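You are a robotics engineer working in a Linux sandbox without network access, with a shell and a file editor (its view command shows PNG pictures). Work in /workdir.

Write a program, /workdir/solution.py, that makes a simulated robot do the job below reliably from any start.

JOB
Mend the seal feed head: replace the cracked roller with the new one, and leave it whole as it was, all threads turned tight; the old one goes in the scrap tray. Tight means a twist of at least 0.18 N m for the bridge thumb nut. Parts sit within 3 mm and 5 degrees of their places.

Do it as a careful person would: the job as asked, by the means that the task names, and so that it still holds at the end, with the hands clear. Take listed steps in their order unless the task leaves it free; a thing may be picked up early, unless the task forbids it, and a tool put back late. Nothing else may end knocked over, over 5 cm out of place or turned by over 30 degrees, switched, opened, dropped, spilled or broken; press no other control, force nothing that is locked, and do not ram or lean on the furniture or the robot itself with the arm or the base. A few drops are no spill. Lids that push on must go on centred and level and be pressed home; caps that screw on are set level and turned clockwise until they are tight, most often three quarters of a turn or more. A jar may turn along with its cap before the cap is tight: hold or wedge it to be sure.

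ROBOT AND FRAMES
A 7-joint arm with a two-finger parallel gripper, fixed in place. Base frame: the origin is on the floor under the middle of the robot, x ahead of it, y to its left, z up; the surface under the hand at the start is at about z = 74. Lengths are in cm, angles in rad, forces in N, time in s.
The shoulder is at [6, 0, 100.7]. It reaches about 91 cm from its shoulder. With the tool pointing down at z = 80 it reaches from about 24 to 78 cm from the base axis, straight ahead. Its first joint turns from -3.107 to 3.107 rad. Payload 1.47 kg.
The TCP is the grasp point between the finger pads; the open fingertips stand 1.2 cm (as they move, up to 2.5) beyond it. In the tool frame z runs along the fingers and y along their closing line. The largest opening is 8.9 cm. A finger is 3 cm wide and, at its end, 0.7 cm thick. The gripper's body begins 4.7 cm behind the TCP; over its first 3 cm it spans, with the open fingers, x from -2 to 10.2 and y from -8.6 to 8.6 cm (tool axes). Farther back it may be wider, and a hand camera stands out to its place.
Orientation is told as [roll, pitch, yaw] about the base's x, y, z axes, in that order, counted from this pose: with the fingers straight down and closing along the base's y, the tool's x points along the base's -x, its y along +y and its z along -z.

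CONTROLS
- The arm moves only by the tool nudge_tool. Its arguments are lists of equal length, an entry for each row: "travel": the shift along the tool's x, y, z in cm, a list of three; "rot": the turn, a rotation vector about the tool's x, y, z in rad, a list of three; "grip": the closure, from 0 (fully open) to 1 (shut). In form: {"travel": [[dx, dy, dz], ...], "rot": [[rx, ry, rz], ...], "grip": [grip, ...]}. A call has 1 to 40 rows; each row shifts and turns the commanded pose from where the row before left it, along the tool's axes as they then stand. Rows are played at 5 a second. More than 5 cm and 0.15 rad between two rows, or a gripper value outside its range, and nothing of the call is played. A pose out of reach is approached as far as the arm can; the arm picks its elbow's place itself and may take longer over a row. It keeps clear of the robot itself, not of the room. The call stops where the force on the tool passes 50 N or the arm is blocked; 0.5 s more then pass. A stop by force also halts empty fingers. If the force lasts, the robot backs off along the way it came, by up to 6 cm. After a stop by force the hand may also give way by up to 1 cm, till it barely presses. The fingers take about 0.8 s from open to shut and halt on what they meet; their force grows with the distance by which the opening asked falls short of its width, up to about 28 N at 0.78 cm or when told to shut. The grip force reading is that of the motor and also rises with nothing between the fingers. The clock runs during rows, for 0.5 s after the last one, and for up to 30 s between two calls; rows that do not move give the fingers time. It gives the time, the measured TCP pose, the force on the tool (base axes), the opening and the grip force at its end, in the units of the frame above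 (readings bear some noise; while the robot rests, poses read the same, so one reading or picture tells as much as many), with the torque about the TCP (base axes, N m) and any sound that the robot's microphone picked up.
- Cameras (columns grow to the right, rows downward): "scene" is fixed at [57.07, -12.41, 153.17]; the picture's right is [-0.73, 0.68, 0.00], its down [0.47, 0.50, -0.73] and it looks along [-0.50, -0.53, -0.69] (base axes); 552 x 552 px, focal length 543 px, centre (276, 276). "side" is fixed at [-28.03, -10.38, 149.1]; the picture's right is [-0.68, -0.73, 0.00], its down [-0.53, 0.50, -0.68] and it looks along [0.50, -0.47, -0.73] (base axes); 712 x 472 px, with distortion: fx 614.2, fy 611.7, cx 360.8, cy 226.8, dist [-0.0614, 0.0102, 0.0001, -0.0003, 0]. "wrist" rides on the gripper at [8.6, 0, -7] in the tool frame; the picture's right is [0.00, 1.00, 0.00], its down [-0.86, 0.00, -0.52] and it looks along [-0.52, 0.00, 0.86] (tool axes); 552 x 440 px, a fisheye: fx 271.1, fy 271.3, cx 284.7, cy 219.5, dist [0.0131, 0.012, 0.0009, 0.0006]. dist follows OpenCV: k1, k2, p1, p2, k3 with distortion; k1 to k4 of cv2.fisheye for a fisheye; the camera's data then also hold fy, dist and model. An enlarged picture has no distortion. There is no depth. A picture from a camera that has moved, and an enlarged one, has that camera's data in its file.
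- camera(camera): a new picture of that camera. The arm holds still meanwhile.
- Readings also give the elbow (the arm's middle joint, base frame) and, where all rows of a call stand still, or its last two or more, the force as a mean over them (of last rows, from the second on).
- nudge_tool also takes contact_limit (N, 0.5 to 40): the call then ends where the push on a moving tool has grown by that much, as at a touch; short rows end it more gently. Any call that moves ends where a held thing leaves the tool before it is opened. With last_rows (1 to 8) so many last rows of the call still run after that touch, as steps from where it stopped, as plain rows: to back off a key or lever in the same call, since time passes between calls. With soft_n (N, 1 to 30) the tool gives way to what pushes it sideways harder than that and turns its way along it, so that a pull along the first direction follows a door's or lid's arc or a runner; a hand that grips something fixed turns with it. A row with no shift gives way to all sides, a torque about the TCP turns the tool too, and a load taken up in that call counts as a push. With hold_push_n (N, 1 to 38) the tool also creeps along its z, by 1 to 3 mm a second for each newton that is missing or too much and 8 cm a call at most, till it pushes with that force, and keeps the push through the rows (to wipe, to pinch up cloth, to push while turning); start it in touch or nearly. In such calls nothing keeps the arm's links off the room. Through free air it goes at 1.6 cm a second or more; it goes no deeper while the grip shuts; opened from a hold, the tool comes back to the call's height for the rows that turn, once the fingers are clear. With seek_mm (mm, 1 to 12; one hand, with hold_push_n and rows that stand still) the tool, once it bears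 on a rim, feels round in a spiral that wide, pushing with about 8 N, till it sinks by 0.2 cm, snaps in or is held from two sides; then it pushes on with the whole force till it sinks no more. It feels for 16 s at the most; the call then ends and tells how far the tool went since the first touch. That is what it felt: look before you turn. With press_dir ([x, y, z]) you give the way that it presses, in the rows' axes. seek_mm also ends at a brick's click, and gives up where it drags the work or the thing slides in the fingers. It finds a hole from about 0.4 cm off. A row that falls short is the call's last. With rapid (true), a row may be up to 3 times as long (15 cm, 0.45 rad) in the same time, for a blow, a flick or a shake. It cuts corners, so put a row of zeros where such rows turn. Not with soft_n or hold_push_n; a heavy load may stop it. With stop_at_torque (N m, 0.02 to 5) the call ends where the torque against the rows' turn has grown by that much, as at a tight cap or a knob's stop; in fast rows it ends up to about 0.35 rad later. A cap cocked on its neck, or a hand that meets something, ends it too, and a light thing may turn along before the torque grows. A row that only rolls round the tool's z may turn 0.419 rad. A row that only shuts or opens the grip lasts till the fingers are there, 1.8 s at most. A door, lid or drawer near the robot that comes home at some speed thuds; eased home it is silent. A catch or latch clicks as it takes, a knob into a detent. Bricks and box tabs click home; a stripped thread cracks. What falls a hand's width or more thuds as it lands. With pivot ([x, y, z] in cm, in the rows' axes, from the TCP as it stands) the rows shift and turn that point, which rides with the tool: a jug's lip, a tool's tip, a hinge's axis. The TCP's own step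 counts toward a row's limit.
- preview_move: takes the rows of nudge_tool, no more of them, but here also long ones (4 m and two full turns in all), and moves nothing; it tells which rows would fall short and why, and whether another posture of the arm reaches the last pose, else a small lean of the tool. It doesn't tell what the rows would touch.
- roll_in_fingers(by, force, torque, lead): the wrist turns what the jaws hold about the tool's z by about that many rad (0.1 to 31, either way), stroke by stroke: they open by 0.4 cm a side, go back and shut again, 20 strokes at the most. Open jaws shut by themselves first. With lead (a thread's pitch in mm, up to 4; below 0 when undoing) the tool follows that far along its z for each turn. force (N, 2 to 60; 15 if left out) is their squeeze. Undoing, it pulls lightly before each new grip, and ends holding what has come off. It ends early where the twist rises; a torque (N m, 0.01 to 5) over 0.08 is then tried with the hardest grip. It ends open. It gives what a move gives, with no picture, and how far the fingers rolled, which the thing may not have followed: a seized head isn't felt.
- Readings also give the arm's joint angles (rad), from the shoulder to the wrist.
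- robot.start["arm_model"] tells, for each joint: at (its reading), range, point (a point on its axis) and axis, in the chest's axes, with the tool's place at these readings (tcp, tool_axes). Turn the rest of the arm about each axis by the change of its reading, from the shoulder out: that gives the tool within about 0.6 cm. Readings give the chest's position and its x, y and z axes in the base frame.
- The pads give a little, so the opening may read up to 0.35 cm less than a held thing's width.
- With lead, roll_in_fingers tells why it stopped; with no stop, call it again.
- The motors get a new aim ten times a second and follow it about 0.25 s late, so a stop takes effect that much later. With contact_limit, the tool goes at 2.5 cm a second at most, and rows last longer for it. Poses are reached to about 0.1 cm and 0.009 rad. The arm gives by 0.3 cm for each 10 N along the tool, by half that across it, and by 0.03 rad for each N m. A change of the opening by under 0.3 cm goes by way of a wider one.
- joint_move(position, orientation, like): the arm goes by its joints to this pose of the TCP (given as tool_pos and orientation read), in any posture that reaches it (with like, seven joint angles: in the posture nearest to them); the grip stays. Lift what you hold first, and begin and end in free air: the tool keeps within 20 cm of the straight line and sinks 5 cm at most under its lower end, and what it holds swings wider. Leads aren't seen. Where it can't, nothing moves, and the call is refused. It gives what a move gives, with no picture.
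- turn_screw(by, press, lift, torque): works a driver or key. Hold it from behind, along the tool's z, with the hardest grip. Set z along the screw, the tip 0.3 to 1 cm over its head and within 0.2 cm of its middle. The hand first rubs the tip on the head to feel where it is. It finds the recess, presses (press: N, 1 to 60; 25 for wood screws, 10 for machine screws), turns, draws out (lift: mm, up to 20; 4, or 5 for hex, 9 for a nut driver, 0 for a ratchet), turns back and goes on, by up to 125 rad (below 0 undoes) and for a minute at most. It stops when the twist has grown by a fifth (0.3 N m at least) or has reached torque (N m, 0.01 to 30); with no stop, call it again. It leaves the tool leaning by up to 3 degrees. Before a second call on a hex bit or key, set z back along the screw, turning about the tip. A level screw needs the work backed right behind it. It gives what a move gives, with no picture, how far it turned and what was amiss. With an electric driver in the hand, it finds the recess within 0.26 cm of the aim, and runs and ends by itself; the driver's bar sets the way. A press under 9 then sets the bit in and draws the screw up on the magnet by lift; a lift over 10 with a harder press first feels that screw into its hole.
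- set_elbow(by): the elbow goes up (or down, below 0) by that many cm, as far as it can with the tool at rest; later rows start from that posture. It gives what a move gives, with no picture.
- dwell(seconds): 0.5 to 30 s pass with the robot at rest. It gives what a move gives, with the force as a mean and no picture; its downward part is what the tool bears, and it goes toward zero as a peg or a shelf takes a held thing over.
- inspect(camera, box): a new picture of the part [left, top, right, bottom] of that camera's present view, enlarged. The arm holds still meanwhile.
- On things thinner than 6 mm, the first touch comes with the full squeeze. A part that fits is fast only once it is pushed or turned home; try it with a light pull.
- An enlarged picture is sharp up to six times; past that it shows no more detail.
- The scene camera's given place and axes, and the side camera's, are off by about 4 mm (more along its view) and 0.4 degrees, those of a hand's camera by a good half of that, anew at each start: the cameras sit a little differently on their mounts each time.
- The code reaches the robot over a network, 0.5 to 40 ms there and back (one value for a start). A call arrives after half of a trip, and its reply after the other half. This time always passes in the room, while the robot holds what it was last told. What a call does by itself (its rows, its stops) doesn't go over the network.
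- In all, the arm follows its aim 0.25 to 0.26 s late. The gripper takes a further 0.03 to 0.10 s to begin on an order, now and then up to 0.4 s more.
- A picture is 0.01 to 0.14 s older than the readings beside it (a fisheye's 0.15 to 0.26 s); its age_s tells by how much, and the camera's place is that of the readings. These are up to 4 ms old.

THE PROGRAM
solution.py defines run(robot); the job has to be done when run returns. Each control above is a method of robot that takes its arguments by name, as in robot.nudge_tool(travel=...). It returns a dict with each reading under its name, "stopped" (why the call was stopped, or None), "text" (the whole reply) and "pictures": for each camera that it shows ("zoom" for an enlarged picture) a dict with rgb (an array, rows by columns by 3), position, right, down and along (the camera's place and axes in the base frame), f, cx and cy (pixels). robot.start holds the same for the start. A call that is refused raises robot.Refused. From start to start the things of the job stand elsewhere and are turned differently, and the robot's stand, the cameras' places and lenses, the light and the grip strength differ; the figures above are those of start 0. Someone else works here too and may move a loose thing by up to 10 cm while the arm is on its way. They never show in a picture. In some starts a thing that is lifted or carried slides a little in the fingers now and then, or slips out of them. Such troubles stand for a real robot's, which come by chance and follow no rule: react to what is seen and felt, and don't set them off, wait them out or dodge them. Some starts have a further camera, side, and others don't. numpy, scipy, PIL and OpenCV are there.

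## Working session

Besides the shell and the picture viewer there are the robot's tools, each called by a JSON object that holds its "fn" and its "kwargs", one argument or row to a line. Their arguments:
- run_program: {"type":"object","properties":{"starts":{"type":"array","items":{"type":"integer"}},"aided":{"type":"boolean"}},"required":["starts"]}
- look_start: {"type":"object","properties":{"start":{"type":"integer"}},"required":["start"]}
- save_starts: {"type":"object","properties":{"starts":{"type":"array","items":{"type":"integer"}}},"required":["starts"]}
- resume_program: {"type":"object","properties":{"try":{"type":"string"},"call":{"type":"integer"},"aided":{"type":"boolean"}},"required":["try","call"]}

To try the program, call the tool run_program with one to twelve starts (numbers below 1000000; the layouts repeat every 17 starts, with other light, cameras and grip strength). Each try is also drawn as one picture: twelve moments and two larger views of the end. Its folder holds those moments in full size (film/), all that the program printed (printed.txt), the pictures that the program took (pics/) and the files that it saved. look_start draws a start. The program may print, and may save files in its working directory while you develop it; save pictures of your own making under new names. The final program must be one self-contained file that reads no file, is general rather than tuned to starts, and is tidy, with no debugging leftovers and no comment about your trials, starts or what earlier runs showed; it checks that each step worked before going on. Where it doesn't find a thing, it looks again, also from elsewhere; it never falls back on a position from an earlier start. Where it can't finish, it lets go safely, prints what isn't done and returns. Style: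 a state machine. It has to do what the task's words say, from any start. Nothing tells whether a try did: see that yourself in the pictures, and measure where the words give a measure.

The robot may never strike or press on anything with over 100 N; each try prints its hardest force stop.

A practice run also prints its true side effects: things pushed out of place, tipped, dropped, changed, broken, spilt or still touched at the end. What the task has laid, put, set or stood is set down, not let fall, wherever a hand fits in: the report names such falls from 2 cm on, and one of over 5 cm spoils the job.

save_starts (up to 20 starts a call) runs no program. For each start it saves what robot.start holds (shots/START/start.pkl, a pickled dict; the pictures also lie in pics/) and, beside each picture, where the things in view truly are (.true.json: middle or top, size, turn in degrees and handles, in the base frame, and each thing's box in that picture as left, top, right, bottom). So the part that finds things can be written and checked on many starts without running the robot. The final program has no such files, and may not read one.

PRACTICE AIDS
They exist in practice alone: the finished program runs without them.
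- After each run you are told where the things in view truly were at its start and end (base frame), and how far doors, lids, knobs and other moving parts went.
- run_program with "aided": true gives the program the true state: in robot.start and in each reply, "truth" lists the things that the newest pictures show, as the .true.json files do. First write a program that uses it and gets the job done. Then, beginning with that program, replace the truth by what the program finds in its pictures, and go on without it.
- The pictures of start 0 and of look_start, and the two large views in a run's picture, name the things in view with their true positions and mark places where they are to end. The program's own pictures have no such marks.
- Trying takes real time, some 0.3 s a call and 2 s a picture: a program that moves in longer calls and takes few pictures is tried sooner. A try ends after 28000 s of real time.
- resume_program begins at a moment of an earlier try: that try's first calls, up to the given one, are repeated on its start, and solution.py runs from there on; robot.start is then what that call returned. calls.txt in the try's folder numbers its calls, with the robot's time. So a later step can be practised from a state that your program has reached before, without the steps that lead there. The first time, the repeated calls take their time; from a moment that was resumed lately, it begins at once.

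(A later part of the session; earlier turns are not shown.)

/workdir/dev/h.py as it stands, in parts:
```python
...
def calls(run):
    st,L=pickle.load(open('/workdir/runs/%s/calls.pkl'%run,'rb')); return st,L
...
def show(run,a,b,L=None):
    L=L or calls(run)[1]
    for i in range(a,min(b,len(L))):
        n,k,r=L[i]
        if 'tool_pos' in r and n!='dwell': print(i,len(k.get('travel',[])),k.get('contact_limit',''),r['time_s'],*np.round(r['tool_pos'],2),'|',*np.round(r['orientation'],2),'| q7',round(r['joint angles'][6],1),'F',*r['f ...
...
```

```bash
cd /workdir/dev; cat job.py | tail -n +331; cat wrap.py
```

```text
        for part in bench.parts:
            part.pose = None if part is bench.new else bench.seat(part)
        bench.chart(self.surveyed)
        self.find_loose_things()
        return State.NEXT

    def find_loose_things(self):
        bench = self.bench
        first = [self.eyes.view("wrist", view.picture, wide=False) for view in self.surveyed[-5:]]
        for views in chain([first], self.looks(bench.head.place)):
            views = [self.masked(view, bench.new) for view in views]
            bench.tray = bench.tray or find_tray(views, bench.head.place, bench.table)
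            places = sightings(views, bench.new, bench)
            if places and bench.new.pose is None:
                bench.new.pose = Pose(at(places[0], bench.table + ROLLERS.half_height))
            if bench.tray and bench.new.pose:
                return
        raise Trouble("the new roller or the scrap tray isn't to be seen")

    def next(self):
        """Takes up the next goal."""
        if not self.goals:
            return State.CHECK
        self.part, self.goal = self.goals[0]
        self.setbacks = 0
        return State.GRASP

    def goal_reached(self):
        self.goals.pop(0)
        return State.NEXT

    def search(self):
        """Finds the part when it isn't where it was."""
        part, bench = self.part, self.bench
        self.arm.grip = closure(max(self.arm.opening, 4.0))
        tried = []
        if gap(part.pose.place, bench.seat(part).place) < 1.5 and self.examine(bench.seat(part).place):
            return State.GRASP
        for views in self.looks(part.pose.place):
            places = sightings([self.masked(view, part) for view in views[-1:]], part, bench)
            for place in [place for place in places if all(gap(place, other) > 2.5 for other in tried)][:2]:
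                tried.append(place)
                if self.examine(place):
                    return State.GRASP
        raise Trouble(f"the {part.name} isn't to be found")

    def grasp(self):
        """Comes down round the part, sees that it is still there, and shuts the fingers on it."""
        arm, part = self.arm, self.part
        plan = self.bench.plan_grasp(part)
        if plan is None and self.goal is State.SCRAP and self.bench.in_tray(part):
            return self.goal_reached()
        if plan is None:
            raise Trouble(f"the fingers can't get at the {part.name}")
        tool, grip, opening = plan
        relative = part.pose.inverse() @ tool
        arm.grip = closure(opening)
        self.travel(tool.raised(HOVER))
        if self.confirm(part) > 1.0:
            return State.GRASP
        tool = part.pose @ relative
        self.settle(tool.raised(3.0))
        short = max(0.0, arm.pose.place[2] - tool.place[2]) if self.touches(tool, 5, 0.5) else 0.0
        if short > 0.3:
            raise Trouble(f"the fingers met something over the {part.name}")
        self.settle(tool.raised(short))
        if self.confirm(part) > 0.4:
            raise Trouble(f"the {part.name} has moved")
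        self.grip = grip
        arm.set_grip(1.0)
        if not -0.45 < arm.opening - grip.width < 0.17:
            raise Trouble(f"the fingers didn't close on the {part.name} alone")
        return State.UNSCREW if part.kind is NUTS and self.bench.on_pin(part) else State.LIFT

    def regrip(self, wrist, height, grip):
        """Opens, turns the last joint to an angle, and takes the nut on its stud anew at a height over its seat."""
        arm, nut = self.arm, self.part
        nut.pose = self.bench.seat(nut).raised(height)
        arm.set_grip(closure(self.grip.width + 1.5))
        arm.roll(wrist - arm.joints[6], trust=0.3)
        self.settle(nut.tool_for(self.grip, upright(arm.aim.yaw)))
        arm.set_grip(grip)
        if abs(arm.opening - self.grip.width) > 0.45:
            raise Trouble(f"the fingers didn't close on the {nut.name}")

    def thread_holds(self):
        """Pulls lightly on the nut."""
        return bool(self.arm.line(self.arm.aim.raised(0.45), 0.1, contact_limit=4)["stopped"])

    def unscrew(self):
        """Turns the nut anticlockwise, stroke by stroke, till it comes off."""
        nut = self.part
        height = max(0.0, nut.pose.place[2] - self.bench.seat(nut).place[2])
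        for _ in range(16):
            if height > self.THREAD - 0.15:
                before = self.arm.pose.place[2]
                if not self.thread_holds():
                    nut.pose = self.bench.seat(nut).raised(height + self.arm.pose.place[2] - before)
                    return State.LIFT
            self.regrip(self.STROKE, min(height, self.THREAD), 1.0)
            self.arm.roll(-2 * self.STROKE)
            height = min(height + 2 * self.STROKE * self.RISE_PER_RAD, self.THREAD)
        raise Trouble(f"the {nut.name} doesn't come off")

    def lift(self):
        """Draws the part straight up and sees how it sits in the fingers."""
        arm, part = self.arm, self.part
        fresh = self.hold is None
        if fresh:
            hold, self.balked = arm.pose.inverse() @ part.pose, False
            self.hold = Pose(hold.place - [0, hold.apply(self.grip.point)[1], 0], hold.axes)
        part.pose = arm.pose @ self.hold
        if self.bench.on_pin(part):
            shifts = [max(self.bench.table + part.kind.pin_top + 1.0 - lowest(part.shape, part.pose), 1.0) * UP]
        else:
            aside = self.bench.way_out(part, arm.pose, self.grip.width)
            shifts = [0.3 * UP, aside, 3 * UP] if aside.any() else [3 * UP]
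        for shift in shifts:
            if self.touches(arm.within_reach(Pose(arm.aim.place + shift, arm.aim.axes)), 15, 0.5):
                self.hold = None
                raise Trouble(f"the {part.name} is caught")
        self.measure_hold()
        if not fresh:
            return State.PARK
        if self.goal is State.SCRAP:
            return State.SCRAP if righting(part.kind, self.hold)[1] < 0.2 else State.PARK
        return self.goal if self.held_plainly() else State.PARK

    def set_down(self, tool):
        """Lowers the part till it touches, and lets go. A touch that comes early counts only at the second try."""
        arm, part = self.arm, self.part
        expected = lowest(part.shape, tool @ self.hold)
        self.travel(tool.raised(HOVER))
        touched = self.touches(tool.raised(1.0), 3, 0.4) or self.touches(tool.raised(-2.5), 3, 0.25)
        if abs(arm.pose.place[2] - tool.place[2]) > 0.5:
            self.measure_hold()
        part.pose = arm.pose @ self.hold
        if not touched or lowest(part.shape, part.pose) > expected + 0.6 and not self.balked:
            self.balked = True
            raise Trouble(f"the {part.name} doesn't touch down where it should")
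        self.withdraw()

    def park(self):
        """Lays the part on bare table, as flat as the wrist allows."""
        part, bench = self.part, self.bench
        tool = bench.plan_set_down(part, self.hold, self.grip.width, bench.parking_spots(part), 2.8)
        if tool is None:
            raise Trouble(f"there is no room for the {part.name}")
        tilt = righting(part.kind, self.hold)[1]
        self.set_down(tool)
        if tilt > 0.3:
            self.setbacks += 1
            return State.SEARCH
        part.pose = level(at(part.pose.place, bench.table + part.kind.half_height), part.pose.yaw)
        self.confirm(part)
        if self.goal is State.PARK:
            return self.goal_reached()
        self.setbacks += 1
        return State.GRASP if self.setbacks <= self.MOST_SETBACKS else State.RETREAT

    def scrap(self):
        """Lays the cracked roller in the tray."""
        part, bench = self.part, self.bench
        tool = bench.plan_set_down(part, self.hold, self.grip.width, bench.tray_spots(), 0.0)
        if tool is None:
            raise Trouble("the hand can't get into the tray")
        self.travel(self.arm.within_reach(Pose(at(tool.place, bench.table + CRUISE), tool.axes)))
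        if self.sight_tray() > 1.0:
            return State.SCRAP
        self.set_down(tool)
        part.pose = level(at(part.pose.place, bench.table + TRAY_FLOOR + part.kind.half_height))
        self.confirm(part)
        self.sight_tray()
        if not bench.in_tray(part):
            raise Trouble(f"the {part.name} isn't in the tray")
        return self.goal_reached()

    def mount(self):
        """Sets the part on its pin and lets it down."""
        arm, part, bench = self.arm, self.part, self.bench
        seat = bench.seat(part).raised(self.THREAD * (part.kind is NUTS))
        axes = arm.with_wrist(seat.place, -self.STROKE).axes if part.kind is NUTS else bench.work_axes
        entry = bench.table + part.kind.pin_top + part.kind.half_height - seat.place[2]

        def tool(height):
            return Pose(seat.place + height * UP - axes @ self.hold.place, axes)

        self.travel(tool(entry + 1.3))
        self.settle(tool(entry + 1.0))
        self.measure_hold()
        if not self.held_plainly():
            raise Trouble(f"the {part.name} has slid in the fingers")
        self.settle(tool(entry + 0.4))
        self.touches(tool(-0.6), 4, 0.2)
        if arm.pose.place[2] > tool(0.3).place[2]:
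            arm.rows(np.zeros((5, 6)), trust=1.0, hold_push_n=6, seek_mm=4)
            self.check_hold()
            self.touches(Pose(at(arm.aim.place, tool(-0.6).place[2]), arm.aim.axes), 4, 0.2)
        if arm.pose.place[2] > tool(0.3).place[2]:
            raise Trouble(f"the {part.name} doesn't go down on its pin")
        if part.kind is NUTS:
            return State.SCREW
        part.pose = seat
        self.withdraw()
        self.confirm_seated(part)
        return self.goal_reached()

    def confirm_seated(self, part):
        part.pose = self.bench.seat(part)
        self.confirm(part)
        if abs(part.pose.place[2] - self.bench.seat(part).place[2]) > 0.25:
            raise Trouble(f"the {part.name} isn't down on its seat")
        part.pose = self.bench.seat(part)

    def screw(self):
        """Starts the nut on its thread, runs it down and tightens it."""
        arm, nut = self.arm, self.part
        arm.roll(self.STROKE - arm.joints[6], self.hold.place, 1.0, hold_push_n=3, stop_at_torque=0.12)
        if not self.thread_holds():
            raise Trouble(f"the {nut.name} hasn't caught its thread")
        self.hold, height = None, self.THREAD
        for _ in range(16):
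            height = max(0.0, height - 2 * self.STROKE * self.RISE_PER_RAD)
            self.regrip(-self.STROKE, height, closure(2.1))
            if arm.roll(2 * self.STROKE, stop_at_torque=0.12)["stopped"] and self.tighten(height):
                self.withdraw()
                self.confirm_seated(nut)
                return self.goal_reached()
        raise Trouble(f"the {nut.name} doesn't get tight")

    def tighten(self, height):
        """Turns on in small steps with the hardest grip; tells whether the twist has come up."""
        self.regrip(-1.5, min(height, 0.1), 1.0)
        twists = []
        while len(twists) < (45 if max(twists, default=0) > 0.15 else 12):
            twists.append(self.arm.roll(0.065)["ft_torque"][2])
            if sum(twists[-2:]) > 2 * self.TIGHT:
                return True
        return np.convolve(twists, np.ones(3) / 3).max() > self.ENOUGH

    def check(self):
        """Sees once more that the cracked roller lies in the tray."""
        bench = self.bench
        self.goals, self.part, self.goal = [(bench.old, State.SCRAP)], bench.old, State.SCRAP
        self.travel(bench.stand(self.arm.with_wrist(at(bench.old.pose.place, bench.table + CRUISE), 0)))
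        self.sight_tray()
        self.confirm(bench.old)
        if not bench.in_tray(bench.old):
            return State.GRASP
        self.goals.clear()
        return State.RETREAT

    def retreat(self):
        """Sets down what is still held, takes the hand clear, and tells what isn't done."""
        arm = self.arm
        verbs = {State.PARK: "take off", State.SCRAP: "scrap", State.MOUNT: "fit"}
        left = ", ".join(f"{verbs[goal]} the {part.name}" for part, goal in self.goals)
        print(f"Not done: {left}." if left else "The feed head is mended.")
        if self.hold is not None:
            arm.line(arm.aim.raised(self.bench.table - arm.aim.place[2]), 0.3, contact_limit=3)
        if self.grip is not None:
            self.let_go()
        self.go(arm.within_reach(Pose(at(arm.aim.place, max(arm.aim.place[2], TABLE_HEIGHT + 24)), arm.aim.axes)))
        return State.DONE


def run(robot):
    Job(robot).run()


# ---- practice only
import pickle, time, traceback
_LOG = []
_TRACE = []
def _strip(r):
    r = dict(r)
    if r.get("pictures"):
        r["pictures"] = {k: {a: b for a, b in p.items() if a != "rgb"} for k, p in r["pictures"].items()}
    return r
class _Spy:
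    def __init__(self, robot):
        self._r, self.start, self.Refused = robot, robot.start, robot.Refused
        self.truth = robot.start.get("truth")
    def __getattr__(self, name):
        def call(**k):
            try:
                r = getattr(self._r, name)(**k)
            except self.Refused as e:
                _LOG.append((name, k, {"refused": str(e)})); raise
            _LOG.append((name, k, _strip(r))); return r
        return call
def note(*a):
    _TRACE.append("%4d " % len(_LOG) + " ".join(str(np.round(x, 3)) if isinstance(x, (float, np.ndarray)) else str(x) for x in a))
def _traced(name):
    f = getattr(Job, name)
    def g(self, *a):
        note(name.upper(), self.part and self.part.name, self.arm.reply.get("time_s"), "cpu %.0f" % time.process_time(), *[x for x in a if isinstance(x, Exception)])
        return f(self, *a)
    setattr(Job, name, g)
for _s in State:
    if _s is not State.DONE: _traced(_s.name.lower())
_traced("recover")
def _watch(name):
    f = globals()[name]
    def g(*a, **k):
        r = f(*a, **k)
        if name == "fit_edges" and a[1] is not HOLE and len(a[0]) == 1 and not k: note("   edges", len(a[3]), a[4], r[0].place, "d", r[0].place - a[2].place, "up %.3f" % r[0].axes[2, 2], float(r[1]))
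        if name == "fit_region" and a[1] is not TRAY and len(a[0]) == 1: note("   region", r[0][0].place, float(r[0][1]))
        if name == "locate": note("   locate", *((r.place, r.axes[:, 2], 0, 0) if r else (a[2], np.zeros(3), -1, -1)))
        if name == "calibrate": note("   cal", r[0], r[1].place, r[1].yaw, float(r[2]))
        if name in ("find_tray", "find_leaflet"): note("   " + name, r and r.place, r and r.yaw)
        return r
    globals()[name] = g
for _n in ("fit_edges", "fit_region", "locate", "calibrate", "find_tray", "find_leaflet"): _watch(_n)
HOOKS = []
Job.MOST_SETBACKS = 4
def run(robot):
    job = None
    try:
        job = Job(_Spy(robot))
        for h in HOOKS: h(job)
        job.run()
        print("END goals left", len(job.goals), "t", job.arm.reply["time_s"], "calls", len(_LOG), "cpu %.0f" % time.process_time())
    except Exception:
        print(traceback.format_exc()[-900:])
        pass
    finally:
        if True:
            pickle.dump((robot.start, _LOG), open("calls.pkl", "wb"))
            open("trace.txt", "w").write("\n".join(_TRACE) + "\n")
```

{"fn": "run_program", "kwargs": {
  "starts": [0,3,8,15],
  "aided": true
}}

```text
start 0: the program ran to its end; ended at 1009 s after 623 calls; force stops 0; side effects: none; picture: runs/018_start0/film.png
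truly, at the start (base frame, cm): new roller middle [5.7, -69.4, 75.2], turned 152.0 degrees; knurled feed roller middle [17.5, -60.0, 79.3], turned -180.0 degrees; guide flange middle [22.5, -60.0, 80.5], turned 180.0 degrees; axle bridge middle [20.0, -60.0, 81.8], turned -180.0 degrees; bridge thumb nut middle [27.8, -60.0, 83.1], turned -180.0 degrees; bridge thumb nut middle [12.2, -60.0, 83.1], turned -180.0 degrees; cracked roller middle [22.5, -60.0, 78.7], turned 180.0 degrees; scrap top [-0.3, -55.0, 74.4], turned 139.0 degrees; scrap tray middle [-0.3, -55.0, 75.5], turned 139.0 degrees; leaflet middle [26.5, -87.8, 87.3], turned -180.0 degrees
truly, at the end (base frame, cm): new roller middle [22.4, -60.0, 78.7], turned 114.0 degrees; knurled feed roller middle [17.5, -60.0, 79.3], turned -180.0 degrees; guide flange middle [22.5, -60.1, 80.5], turned -180.0 degrees; axle bridge middle [20.0, -60.0, 81.8], turned 180.0 degrees; bridge thumb nut middle [27.8, -60.0, 83.1], turned -92.0 degrees; bridge thumb nut middle [12.2, -60.0, 83.1], turned -105.0 degrees; cracked roller middle [-0.7, -55.0, 75.6], turned -145.0 degrees; scrap top [-0.3, -55.0, 74.4], turned 139.0 degrees; scrap tray middle [-0.3, -55.0, 75.5], turned 139.0 degrees
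park: the bridge slipped out of the fingers
grasp: the new roller isn't where it was
lift: the bridge slipped out of the fingers
The feed head is mended.
END goals left 0 t 1008.6 calls 623 cpu 160

start 3: the program ran to its end; ended at 885 s after 616 calls; force stops 0; side effects: none; picture: runs/018_start3/film.png
truly, at the start (base frame, cm): new roller middle [72.4, 8.7, 75.2], turned -90.0 degrees; knurled feed roller middle [65.0, 22.5, 79.3], turned -90.0 degrees; guide flange middle [65.0, 27.5, 80.5], turned -90.0 degrees; axle bridge middle [65.0, 25.0, 81.8], turned -90.0 degrees; bridge thumb nut middle [65.0, 32.8, 83.1], turned -90.0 degrees; bridge thumb nut middle [65.0, 17.2, 83.1], turned -90.0 degrees; cracked roller middle [65.0, 27.5, 78.7], turned -90.0 degrees; scrap top [53.9, -1.5, 74.4], turned -56.0 degrees; scrap tray middle [53.9, -1.5, 75.5], turned -56.0 degrees
truly, at the end (base frame, cm): new roller middle [65.0, 27.5, 78.7], turned -90.0 degrees; knurled feed roller middle [65.0, 22.5, 79.3], turned -90.0 degrees; guide flange middle [64.9, 27.5, 80.5], turned -90.0 degrees; axle bridge middle [64.9, 25.1, 81.8], turned -90.0 degrees; bridge thumb nut middle [65.0, 32.8, 83.1], turned -19.0 degrees; bridge thumb nut middle [65.0, 17.2, 83.1], turned -137.0 degrees; cracked roller middle [53.7, -1.8, 75.6], turned -120.0 degrees; scrap top [53.9, -1.5, 74.4], turned -56.0 degrees; scrap tray middle [53.9, -1.5, 75.5], turned -56.0 degrees
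lift: the first nut is caught
The feed head is mended.
END goals left 0 t 884.0 calls 616 cpu 69

start 8: the program ran to its end; ended at 763 s after 512 calls; force stops 0; side effects: none; picture: runs/018_start8/film.png
truly, at the start (base frame, cm): new roller middle [60.6, 13.2, 75.2], turned 151.0 degrees; knurled feed roller middle [70.0, 7.5, 79.3], turned 90.0 degrees; guide flange middle [70.0, 2.5, 80.5], turned 90.0 degrees; axle bridge middle [70.0, 5.0, 81.8], turned 90.0 degrees; bridge thumb nut middle [70.0, -2.8, 83.1], turned 90.0 degrees; bridge thumb nut middle [70.0, 12.8, 83.1], turned 90.0 degrees; cracked roller middle [70.0, 2.5, 78.7], turned 90.0 degrees; scrap top [69.2, 36.4, 74.4], turned 90.0 degrees; leaflet middle [41.9, 6.7, 87.3], turned 101.0 degrees
truly, at the end (base frame, cm): new roller middle [70.1, 2.5, 78.7], turned 106.0 degrees; knurled feed roller middle [70.0, 7.5, 79.3], turned 90.0 degrees; guide flange middle [70.0, 2.5, 80.5], turned 91.0 degrees; axle bridge middle [70.0, 5.0, 81.8], turned 90.0 degrees; bridge thumb nut middle [70.0, -2.8, 83.1], turned 162.0 degrees; bridge thumb nut middle [70.0, 12.8, 83.1], turned 160.0 degrees; cracked roller middle [69.2, 37.2, 75.6], turned 30.0 degrees; scrap top [69.2, 36.4, 74.4], turned 90.0 degrees; scrap tray middle [69.2, 36.4, 75.5], turned 90.0 degrees; leaflet middle [41.9, 6.7, 87.3], turned 101.0 degrees
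The feed head is mended.
END goals left 0 t 763.5 calls 512 cpu 43

start 15: the program ran to its end; ended at 1019 s after 622 calls; force stops 0; side effects: none; picture: runs/018_start15/film.png
truly, at the start (base frame, cm): new roller middle [56.8, 10.9, 75.2], turned -5.0 degrees; knurled feed roller middle [65.0, -2.5, 79.3], turned -90.0 degrees; guide flange middle [65.0, 2.5, 80.5], turned -90.0 degrees; axle bridge middle [65.0, 0.0, 81.8], turned -90.0 degrees; bridge thumb nut middle [65.0, 7.8, 83.1], turned -90.0 degrees; bridge thumb nut middle [65.0, -7.8, 83.1], turned -90.0 degrees; cracked roller middle [65.0, 2.5, 78.7], turned -90.0 degrees; scrap top [47.1, -21.4, 74.4], turned -81.0 degrees; scrap tray middle [47.1, -21.4, 75.5], turned -81.0 degrees
truly, at the end (base frame, cm): new roller middle [65.0, 2.5, 78.7], turned -19.0 degrees; knurled feed roller middle [65.0, -2.5, 79.3], turned -90.0 degrees; guide flange middle [65.0, 2.4, 80.5], turned -59.0 degrees; axle bridge middle [65.0, -0.1, 81.8], turned -90.0 degrees; bridge thumb nut middle [65.0, 7.8, 83.1], turned -6.0 degrees; bridge thumb nut middle [65.0, -7.8, 83.1], turned -21.0 degrees; cracked roller middle [47.0, -21.7, 75.6], turned -150.0 degrees; scrap top [47.1, -21.4, 74.4], turned -81.0 degrees; scrap tray middle [47.1, -21.4, 75.5], turned -81.0 degrees
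park: the flange slipped out of the fingers
grasp: the flange isn't where it was
lift: the bridge slipped out of the fingers
The feed head is mended.
END goals left 0 t 1019.0 calls 622 cpu 151
```

```bash
cd /workdir/dev; cat h.py | head -70; cat ../runs/018_start3/trace.txt | head -40
```

```text
import pickle,glob,sys,math,numpy as np,cv2,time
np.set_printoptions(precision=3,suppress=True,linewidth=200)
def load(*names):
    g={}
    exec('\n'.join(open('/workdir/dev/%s.py'%n).read() for n in names),g); return g
RUNS=['008_start%d'%s for s in (0,1,2,3,6,8,10,11,12,13,15,16)]+['007_start%d'%s for s in (5,7,12)]
def log(r):
    L=pickle.load(open('/workdir/runs/%s/log.pkl'%r,'rb')); return {e[0]:e for e in L}
def tr(e,name,near=None):
    c=[t for t in e[4] if name in t['name'] and 'centre' in t]
    if not c: return None
    return c[0] if near is None else min(c,key=lambda t:np.linalg.norm(np.array(t['centre'])-near))
def head(L):
    e=L['over']; o=np.array(tr(e,'axle bridge')['centre'],float); c=np.array(tr(e,'flange')['centre'])-o
    return o,math.atan2(c[1],c[0])
def sheet(ims,n,size,out='/tmp/a.png'):
    L=[]
    for t,im in ims:
        im=np.ascontiguousarray(im[:,:,::-1]) if im.ndim==3 else cv2.cvtColor(im.astype(np.uint8),cv2.COLOR_GRAY2BGR)
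        s=size/max(im.shape[:2]); im=cv2.resize(im,None,fx=s,fy=s,interpolation=cv2.INTER_AREA)
        c=np.zeros((size,size,3),np.uint8); c[:im.shape[0],:im.shape[1]]=im[:size,:size]; cv2.putText(c,str(t),(3,14),0,0.5,(0,255,255),1); L.append(c)
    while len(L)%n:L.append(np.zeros_like(L[0]))
    cv2.imwrite(out,np.vstack([np.hstack(L[i:i+n]) for i in range(0,len(L),n)]))
def dots(im,px,col=(0,255,0),r=1):
    for p in np.asarray(px).reshape(-1,2):
        if np.abs(p).max()<3000: cv2.circle(im,(int(round(p[0])),int(round(p[1]))),r,col,-1)
    return im
PAL=np.array([[120,0,120],[190,170,120],[255,255,255],[0,0,0],[20,30,110],[0,110,255],[255,150,0],[110,60,20],[255,0,0]],np.uint8)
class Diverged(Exception): pass
def calls(run):
    st,L=pickle.load(open('/workdir/runs/%s/calls.pkl'%run,'rb')); return st,L
def pic(run,i,L,name=None):
    r=L[i][2]; name=name or list(r['pictures'])[0]
    F=sorted((f for f in glob.glob('/workdir/runs/%s/pics/*.png'%run) if not f.split('/')[-1].startswith('000_')),key=lambda f:int(f.split('/')[-1].split('_')[0]))
    f=[F[sum(len(e[2].get('pictures') or {}) for e in L[:i])]]
    return dict(r['pictures'][name],rgb=np.ascontiguousarray(cv2.imread(f[0])[:,:,::-1]))
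OFFSET={}
class Replay:
    replay=True
    class Refused(Exception): pass
    def __init__(s,run,stop=None): s.run=run; s.start,s.L=calls(run); s.i=0; s.stop=stop
    def __getattr__(s,name):
        def call(**k):
            if s.i>=len(s.L) or s.L[s.i][0]!=name or s.i==s.stop: raise Diverged(s.i,name)
            r=dict(s.L[s.i][2])
            if 'refused' in r: s.i+=1; raise s.Refused(r['refused'])
            if name in('camera','inspect'): r['pictures']={n:pic(s.run,s.i,s.L,n) for n in r['pictures']}
            s.i+=1; return r
        return call
ALL=('head','shapes','view','arm','bench','find','job')
def replay(run,stop=None,wrap=False):
    g=load(*ALL,*(['wrap'] if wrap else [])); R=Replay(run,stop); job=g['Job'](g['_Spy'](R) if wrap else R)
    try: job.run()
    except Diverged as e: print('stopped at',e)
    return g,job,R
def show(run,a,b,L=None):
    L=L or calls(run)[1]
    for i in range(a,min(b,len(L))):
        n,k,r=L[i]
        if 'tool_pos' in r and n!='dwell': print(i,len(k.get('travel',[])),k.get('contact_limit',''),r['time_s'],*np.round(r['tool_pos'],2),'|',*np.round(r['orientation'],2),'| q7',round(r['joint angles'][6],1),'F',*r['force'],'o',r['opening'],(r['stopped'] or '')[11:52])
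def trace(run,a=0,b=9999,only=None):
    import re
    for l in open('/workdir/runs/%s/trace.txt'%run):
        w=l.split()
        if w and w[0].isdigit() and a<=int(w[0])<=b and (only is None or re.search(only,l)): print(re.sub(r'\[ ','[',' '.join(w))[:140])
import re
NAMES={'first':'nut','second':'nut','bridge':'axle bridge','flange':'guide flange','cracked':'cracked roller','new':'new roller'}
def truth_at(L,i,name,near=None):
    for j in range(min(i,len(L)-1),-1,-1):
        c=[t for t in L[j][2].get('truth',[]) if name in t['name'] and 'centre' in t]
   0 SURVEY None 0.0 cpu 1
   5    find_leaflet [85.472 25.188 74.   ] -1.688
   5 FEEL None 6.2 cpu 2
  11 MEASURE None 16.3 cpu 2
  29    cal [ 0.034 -0.16  -0.12   0.     0.     0.002] [64.944 25.061 73.98 ] 1.57 0.013
  29    find_tray [53.616 -1.806 73.98 ] 2.166
  29 NEXT None 37.1 cpu 9
  29 GRASP first nut 37.1 cpu 9
  32    edges 1 0.3 [64.952 32.861 83.092] d [0.    0.    0.012] up 1.000 0.621
  39    edges 1 0.3 [64.952 32.861 83.108] d [0.    0.    0.016] up 1.000 0.644
  40 UNSCREW first nut 54.2 cpu 9
  82 LIFT first nut 123.5 cpu 9
  83 RECOVER first nut 124.7 cpu 9 the first nut is caught
  84 SEARCH first nut 125.6 cpu 9
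  94    locate [64.92  32.871 83.55 ] [0. 0. 1.] 0 0
  94 GRASP first nut 138.4 cpu 33
  97    edges 1 0.3 [64.92  32.871 83.57 ] d [0.   0.   0.02] up 1.000 0.633
 106    edges 1 0.3 [64.92  32.871 83.604] d [0.    0.    0.034] up 1.000 0.657
 107 UNSCREW first nut 178.3 cpu 34
 126 LIFT first nut 204.5 cpu 34
 129    edges 2 0.2 [64.886 33.015 85.36 ] d [0.032 0.004 0.   ] up 1.000 0.677
 129    edges 1 1.5 [64.886 33.015 85.306] d [0.    0.    0.946] up 1.000 0.665
 129    edges 3 0.9 [64.955 32.997 85.264] d [ 0.07  -0.018 -0.096] up 1.000 0.701
 129    edges 4 0.1 [64.88  33.017 85.294] d [-0.075  0.02   0.03 ] up 0.999 0.689
 129    edges 3 0.3 [65.017 32.981 85.17 ] d [ 0.131 -0.035 -0.136] up 1.000 0.703
 129    edges 4 0.1 [64.951 32.998 85.226] d [-0.066  0.017  0.056] up 0.999 0.69
 129 PARK first nut 206.6 cpu 35
 138    region [52.869 25.101 74.78 ] 0.655
 138    edges 2 0.4 [52.809 25.061 74.78 ] d [-0.06  0.06  0.  ] up 1.000 0.561
 138    edges 2 0.4 [52.809 25.061 74.78 ] d [-0.06 -0.04  0.  ] up 1.000 0.561
 138    edges 2 0.8 [52.755 24.688 74.78 ] d [-0.054 -0.373  0.   ] up -1.000 0.21
 138 NEXT first nut 222.3 cpu 36
 138 GRASP second nut 222.3 cpu 36
 142    edges 1 0.3 [64.936 17.261 83.11 ] d [0.   0.   0.03] up 1.000 0.599
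 149    edges 1 0.3 [64.936 17.261 83.112] d [0.    0.    0.002] up 1.000 0.666
 150 UNSCREW second nut 235.1 cpu 36
 219 LIFT second nut 344.6 cpu 36
 222    edges 2 0.2 [64.825 17.261 85.29 ] d [ 0.029  0.006 -0.   ] up 1.000 0.681
 222    edges 1 1.5 [64.825 17.261 85.281] d [0.   0.   0.99] up 1.000 0.684
 222    edges 3 0.9 [64.868 17.24  85.182] d [ 0.043 -0.02  -0.108] up 0.999 0.709
```

View /workdir/runs/018_start3/film.png

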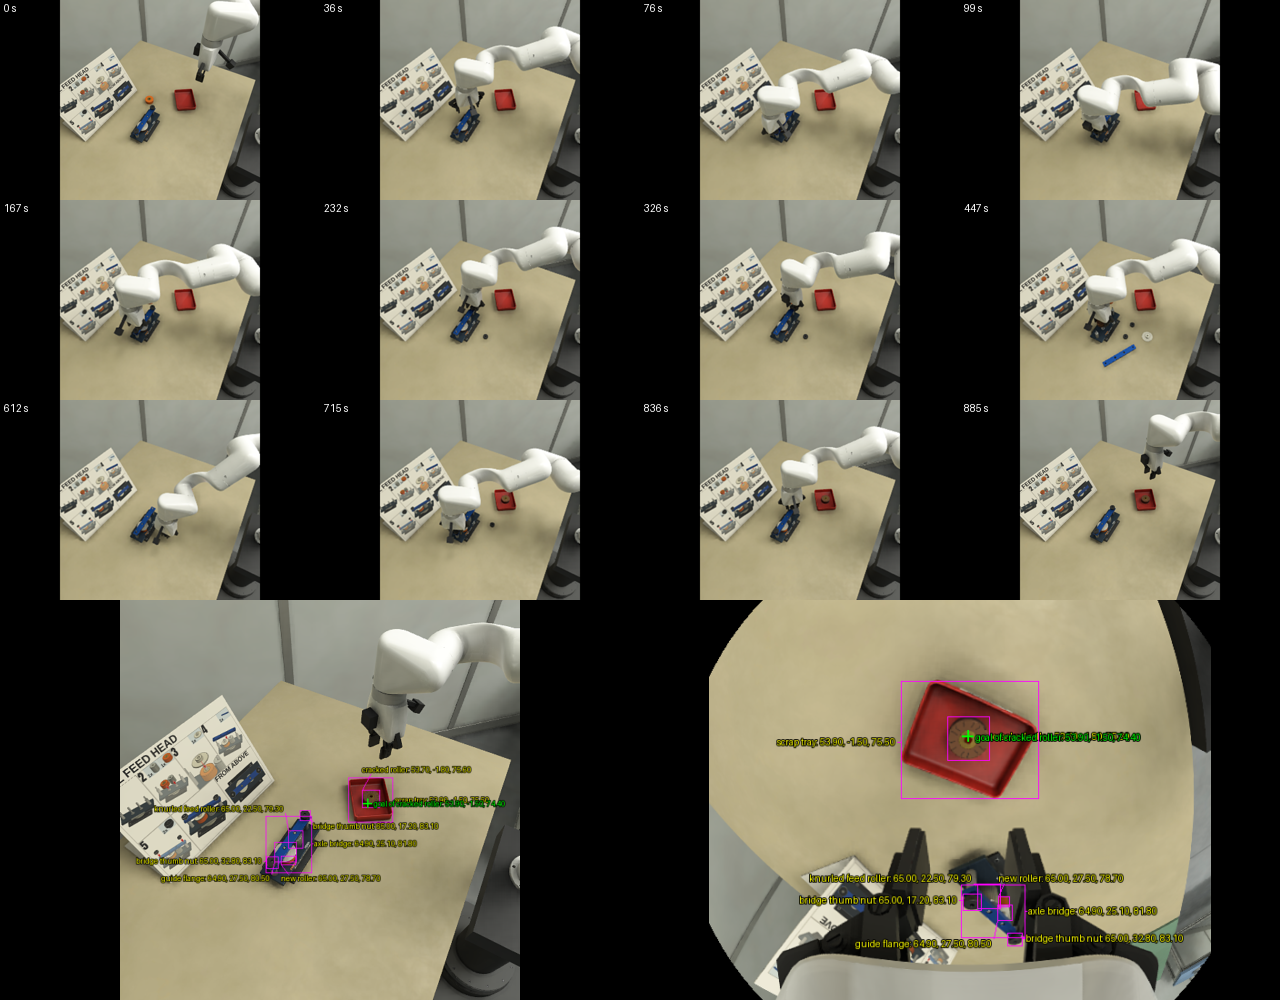

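```bash
cd /workdir/dev; python3 -c "
from h import *
show('018_start3',60,86)
print()
show('018_start3',104,129)
st,L=calls('018_start3')
for i in (80,81,82): print(L[i][1], L[i][2]['stopped'], [ (t['name'],t['centre']) for t in L[i][2].get('truth',[]) if 'nut' in t['name']])
"
```

```text
60 1  85.9 64.87 32.85 85.22 | 0.0 -0.0 -0.3 | q7 -2.2 F 0.5 0.0 0.4 o 4.08 
61 12  88.8 64.92 32.81 85.18 | -0.0 -0.0 1.6 | q7 1.9 F 0.2 -0.3 -0.7 o 4.08 
62 2  89.7 64.92 32.85 85.3 | -0.0 -0.0 1.6 | q7 1.9 F 0.9 0.6 -0.4 o 4.08 
63 1  91.0 64.97 32.95 85.31 | -0.0 -0.0 1.6 | q7 1.9 F 3.3 0.9 0.7 o 2.47 
64 12  93.9 65.09 32.78 85.38 | 0.0 -0.01 -0.28 | q7 -2.2 F 6.7 1.4 -0.3 o 2.47 
65 1  95.2 65.08 32.8 85.39 | 0.0 -0.01 -0.27 | q7 -2.2 F -0.4 -0.5 0.3 o 4.11 
66 13  98.3 64.93 32.9 85.34 | -0.0 0.0 1.58 | q7 1.9 F -0.5 0.0 -0.4 o 4.11 
67 2  99.2 64.97 32.78 85.52 | -0.0 0.0 1.58 | q7 1.9 F 0.1 0.1 0.7 o 4.11 
68 2  100.1 64.92 32.9 85.38 | 0.0 0.0 1.58 | q7 1.9 F -0.2 0.1 0.1 o 4.11 
69 1  101.2 64.98 32.89 85.42 | -0.0 0.0 1.58 | q7 1.9 F 2.5 -0.2 -1.0 o 2.49 
70 12  104.2 65.05 32.8 85.48 | 0.0 -0.0 -0.29 | q7 -2.2 F 4.8 0.1 0.8 o 2.49 
71 1  105.2 64.88 32.86 85.48 | 0.0 -0.0 -0.3 | q7 -2.2 F 0.8 0.4 0.1 o 4.09 
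72 12  108.1 64.9 32.74 85.39 | 0.0 -0.0 1.6 | q7 1.9 F -0.1 0.2 0.5 o 4.09 
73 2  109.0 64.97 32.8 85.51 | 0.0 -0.0 1.61 | q7 1.9 F 0.1 -0.3 0.5 o 4.09 
74 1  110.1 64.98 32.8 85.51 | 0.0 -0.0 1.61 | q7 1.9 F 0.5 -0.1 -0.8 o 2.48 
75 12  113.0 64.97 32.82 85.56 | 0.0 -0.0 -0.28 | q7 -2.2 F -0.3 -0.8 2.1 o 2.48 
76 1  113.9 64.97 32.85 85.43 | 0.0 -0.0 -0.28 | q7 -2.2 F 0.0 0.8 0.0 o 4.08 
77 13  117.0 64.94 32.91 85.36 | 0.0 -0.0 1.59 | q7 1.9 F -0.1 0.4 0.0 o 4.08 
78 2  117.9 64.97 32.86 85.49 | -0.0 0.0 1.59 | q7 1.9 F 0.2 -0.4 0.2 o 4.08 
79 1  119.0 64.99 32.89 85.52 | -0.0 0.0 1.59 | q7 1.9 F 0.3 0.6 0.0 o 2.46 
80 12  121.9 65.03 32.82 85.58 | 0.0 -0.01 -0.29 | q7 -2.2 F 5.2 -0.8 0.3 o 2.46 
81 5 4 123.5 65.03 32.82 85.58 | -0.0 -0.01 -0.29 | q7 -2.2 F 2.9 -1.0 -4.0 o 2.46 
82 4 15 124.7 65.04 32.82 85.58 | -0.0 -0.01 -0.28 | q7 -2.2 F 1.4 -1.4 -0.3 o 2.46 row 4: the force on the tool changed by a
83 1  125.6 64.98 32.86 85.69 | 0.0 0.0 -0.29 | q7 -2.2 F -0.1 -0.3 0.0 o 4.09 
84 2  126.5 65.06 32.86 88.57 | 0.0 -0.0 -0.29 | q7 -2.2 F 0.3 0.7 -1.1 o 4.09 
85 5  128.1 64.85 32.89 89.88 | -0.0 0.0 -0.74 | q7 -1.8 F 0.7 1.1 -0.5 o 4.09 

106 1  178.3 65.02 32.67 85.58 | -0.0 0.0 -1.57 | q7 -1.0 F -0.5 -1.2 0.0 o 2.48 
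107 5 4 179.7 65.02 32.67 85.58 | -0.01 0.0 -1.57 | q7 -1.0 F 2.2 -2.7 0.4 o 2.48 row 4: the force on the tool changed by a
108 1  180.6 64.89 32.87 85.58 | -0.01 0.0 -1.57 | q7 -1.0 F -0.4 -0.8 -1.0 o 4.1 
109 9  182.9 64.98 32.88 85.65 | 0.0 -0.01 1.53 | q7 2.0 F 0.4 0.0 -0.1 o 4.1 
110 2  183.8 64.87 33.07 85.75 | -0.0 0.0 1.53 | q7 2.0 F -0.2 0.6 -0.1 o 4.1 
111 2  184.7 64.88 32.9 85.68 | -0.0 0.0 1.53 | q7 2.0 F -0.5 -0.4 0.4 o 4.1 
112 2  185.6 64.99 32.88 85.52 | -0.0 0.0 1.53 | q7 2.0 F -0.7 -0.2 0.6 o 4.1 
113 2  186.5 64.93 32.96 85.53 | -0.0 0.0 1.53 | q7 2.0 F -0.2 0.0 0.6 o 4.1 
114 1  187.6 64.98 32.95 85.54 | -0.0 -0.0 1.53 | q7 2.0 F 2.1 1.6 0.6 o 2.5 
115 12  190.5 65.09 32.79 85.63 | -0.0 -0.0 -0.35 | q7 -2.1 F 1.4 -2.4 -0.2 o 2.5 
116 5 4 191.5 65.08 32.79 85.63 | -0.0 -0.01 -0.35 | q7 -2.1 F 0.4 -3.0 0.7 o 2.5 row 2: the force on the tool changed by a
117 1  192.4 64.95 32.87 85.61 | -0.0 -0.01 -0.35 | q7 -2.1 F 1.1 -0.4 -0.3 o 4.09 
118 12  195.3 64.88 32.97 85.66 | -0.0 0.0 1.62 | q7 1.9 F 0.6 0.0 -0.3 o 4.09 
119 2  196.2 64.88 32.89 85.75 | 0.0 -0.0 1.62 | q7 1.9 F 0.2 -0.8 1.2 o 4.09 
120 2  197.1 64.82 32.84 85.74 | 0.0 -0.0 1.62 | q7 1.9 F 0.1 0.9 -0.3 o 4.09 
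121 2  198.0 64.93 32.81 85.77 | 0.01 0.0 1.62 | q7 1.9 F -0.1 0.5 -0.8 o 4.09 
122 2  198.9 64.95 32.95 85.66 | 0.01 0.0 1.62 | q7 1.9 F 0.2 0.0 -1.0 o 4.09 
123 1  200.1 64.97 32.95 85.67 | 0.0 0.0 1.62 | q7 1.9 F -0.1 0.4 0.2 o 2.52 
124 12  203.0 65.1 32.84 85.72 | -0.0 -0.0 -0.26 | q7 -2.2 F 1.9 -2.6 1.3 o 2.52 
125 5 4 204.5 65.07 32.85 85.99 | -0.0 -0.0 -0.26 | q7 -2.2 F 2.0 -2.4 -0.8 o 2.52 
126 3 15 205.6 64.97 32.98 87.4 | 0.0 0.0 -0.26 | q7 -2.2 F -0.4 -0.9 -0.2 o 2.52 
{'travel': [[0.0, 0.0, 0.0], [0.0, 0.0, 0.0], [0.0, 0.0, 0.0], [0.0, 0.0, 0.0], [0.0, 0.0, 0.0], [0.0, 0.0, 0.0], [0.0, 0.0, 0.0], [0.0, 0.0, 0.0], [0.0, 0.0, 0.0], [0.0, 0.0, 0.0], [0.0, 0.0, 0.0], [0.0, 0.0, 0.0]], 'rot': [[-0.0, -0.0, -0.4], [-0.0, -0.0, -0.4], [-0.0, -0.0, -0.4], [-0.0, -0.0, -0.4], [-0.0, -0.0, -0.4], [-0.0, -0.0, -0.4], [-0.0, -0.0, -0.4], [-0.0, -0.0, -0.4], [-0.0, -0.0, -0.4], [-0.0, -0.0, -0.4], [-0.0, -0.0, -0.4], [0.0, 0.0, 0.0]], 'grip': [1.0, 1.0, 1.0, 1.0, 1.0, 1.0, 1.0, 1.0, 1.0, 1.0, 1.0, 1.0]} None [('bridge thumb nut', [65.0, 32.8, 83.6]), ('bridge thumb nut', [65.0, 17.2, 83.1])]
{'travel': [[-5.668503074258482e-05, -2.89276137035988e-05, -0.0899999775000003], [-5.668503074258482e-05, -2.89276137035988e-05, -0.0899999775000003], [-5.668503074258482e-05, -2.89276137035988e-05, -0.0899999775000003], [-5.668503074258482e-05, -2.89276137035988e-05, -0.0899999775000003], [-5.668503074258482e-05, -2.89276137035988e-05, -0.0899999775000003]], 'rot': [[0.0, 0.0, 0.0], [0.0, 0.0, 0.0], [0.0, 0.0, 0.0], [0.0, 0.0, 0.0], [0.0, 0.0, 0.0]], 'grip': [1.0, 1.0, 1.0, 1.0, 1.0], 'contact_limit': 4} None [('bridge thumb nut', [65.0, 32.8, 83.6]), ('bridge thumb nut', [65.0, 17.2, 83.1])]
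{'travel': [[-0.0009345861534520261, -0.00020459097347124734, -0.4204447860839459], [-0.0009345861534520261, -0.00020459097347124734, -0.4204447860839459], [-0.0009345861534520261, -0.00020459097347124734, -0.4204447860839459], [-0.0009345861534520261, -0.00020459097347124734, -0.4204447860839459]], 'rot': [[0.0, 0.0, 0.0], [0.0, 0.0, 0.0], [0.0, 0.0, 0.0], [0.0, 0.0, 0.0]], 'grip': [1.0, 1.0, 1.0, 1.0], 'contact_limit': 15} stopped in row 4: the force on the tool changed by as much as was asked; the commanded pose now lies on the row's line, as far along as the tool got [('bridge thumb nut', [65.0, 32.8, 83.6]), ('bridge thumb nut', [65.0, 17.2, 83.1])]
```

```bash
cd /workdir/dev; python3 -c "
from h import *
import glob,os
A=[]
for f in sorted(glob.glob('../runs/01[3-8]_start*/calls.pkl')):
    run=f.split('/')[2]; st,L=calls(run)
    for i,(n,k,r) in enumerate(L):
        if n=='nudge_tool' and k.get('contact_limit')==4 and len(k['travel'])==5 and k['travel'][0][2]<0 and 'tool_pos' in L[i-1][2]:
            A.append((bool(r['stopped']), round(r['tool_pos'][2]-L[i-1][2]['tool_pos'][2],2)))
print('stopped',sorted(a[1] for a in A if a[0]))
print('free',sorted(a[1] for a in A if not a[0]))
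"
```

```text
stopped [-0.01, -0.01, -0.01, -0.01, -0.01, -0.01, 0.0, 0.0, 0.0, 0.0, 0.0, 0.0, 0.0, 0.0, 0.0, 0.0, 0.0, 0.0, 0.0, 0.0, 0.0, 0.0, 0.0, 0.0, 0.0, 0.0, 0.0, 0.0, 0.0, 0.0, 0.0, 0.0, 0.0, 0.0, 0.0, 0.0, 0.0, 0.0, 0.0, 0.0, 0.0, 0.0, 0.0, 0.0, 0.0, 0.0, 0.0, 0.0, 0.0, 0.0, 0.0, 0.0, 0.0, 0.0, 0.0, 0.0, 0.0, 0.0, 0.0, 0.0, 0.0, 0.0, 0.0, 0.0, 0.0, 0.0, 0.0, 0.0, 0.0, 0.0, 0.0, 0.0, 0.0, 0.0, 0.0, 0.0, 0.0, 0.0, 0.0, 0.0, 0.0, 0.0, 0.0, 0.0, 0.0, 0.0, 0.0, 0.0, 0.0, 0.0, 0.0, 0.0, 0.0, 0.0, 0.0, 0.0, 0.0, 0.0, 0.0, 0.0, 0.0, 0.0, 0.0, 0.0, 0.0, 0.0, 0.0, 0.0, 0.0, 0.0, 0.0, 0.0, 0.0, 0.0, 0.0, 0.0, 0.0, 0.0, 0.0, 0.0, 0.0, 0.0, 0.0, 0.0, 0.0, 0.0, 0.0, 0.0, 0.0, 0.0, 0.0, 0.0, 0.0, 0.0, 0.0, 0.0, 0.0, 0.0, 0.0, 0.0, 0.0, 0.0, 0.0, 0.0, 0.0, 0.0, 0.0, 0.0, 0.0, 0.0, 0.0, 0.0, 0.0, 0.0, 0.0, 0.0, 0.0, 0.0, 0.0, 0.0, 0.0, 0.0, 0.0, 0.01, 0.17, 0.24, 0.27, 0.28]
free [0.0, 0.18, 0.23, 0.23, 0.26, 0.26, 0.27, 0.27, 0.27, 0.28, 0.28, 0.31, 0.31, 0.31, 0.32, 0.32, 0.32, 0.32, 0.33, 0.34, 0.34, 0.34, 0.35, 0.35, 0.35, 0.35, 0.35, 0.36, 0.36, 0.36, 0.36, 0.37, 0.37, 0.38, 0.38, 0.38, 0.38, 0.39, 0.39, 0.39, 0.39, 0.39, 0.41, 0.41, 0.42, 0.42, 0.42, 0.42, 0.42, 0.43, 0.43, 0.43, 0.44, 0.45, 0.45, 0.45, 0.45, 0.46, 0.47, 0.47, 0.48, 0.48, 0.48, 0.49, 0.5]
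```

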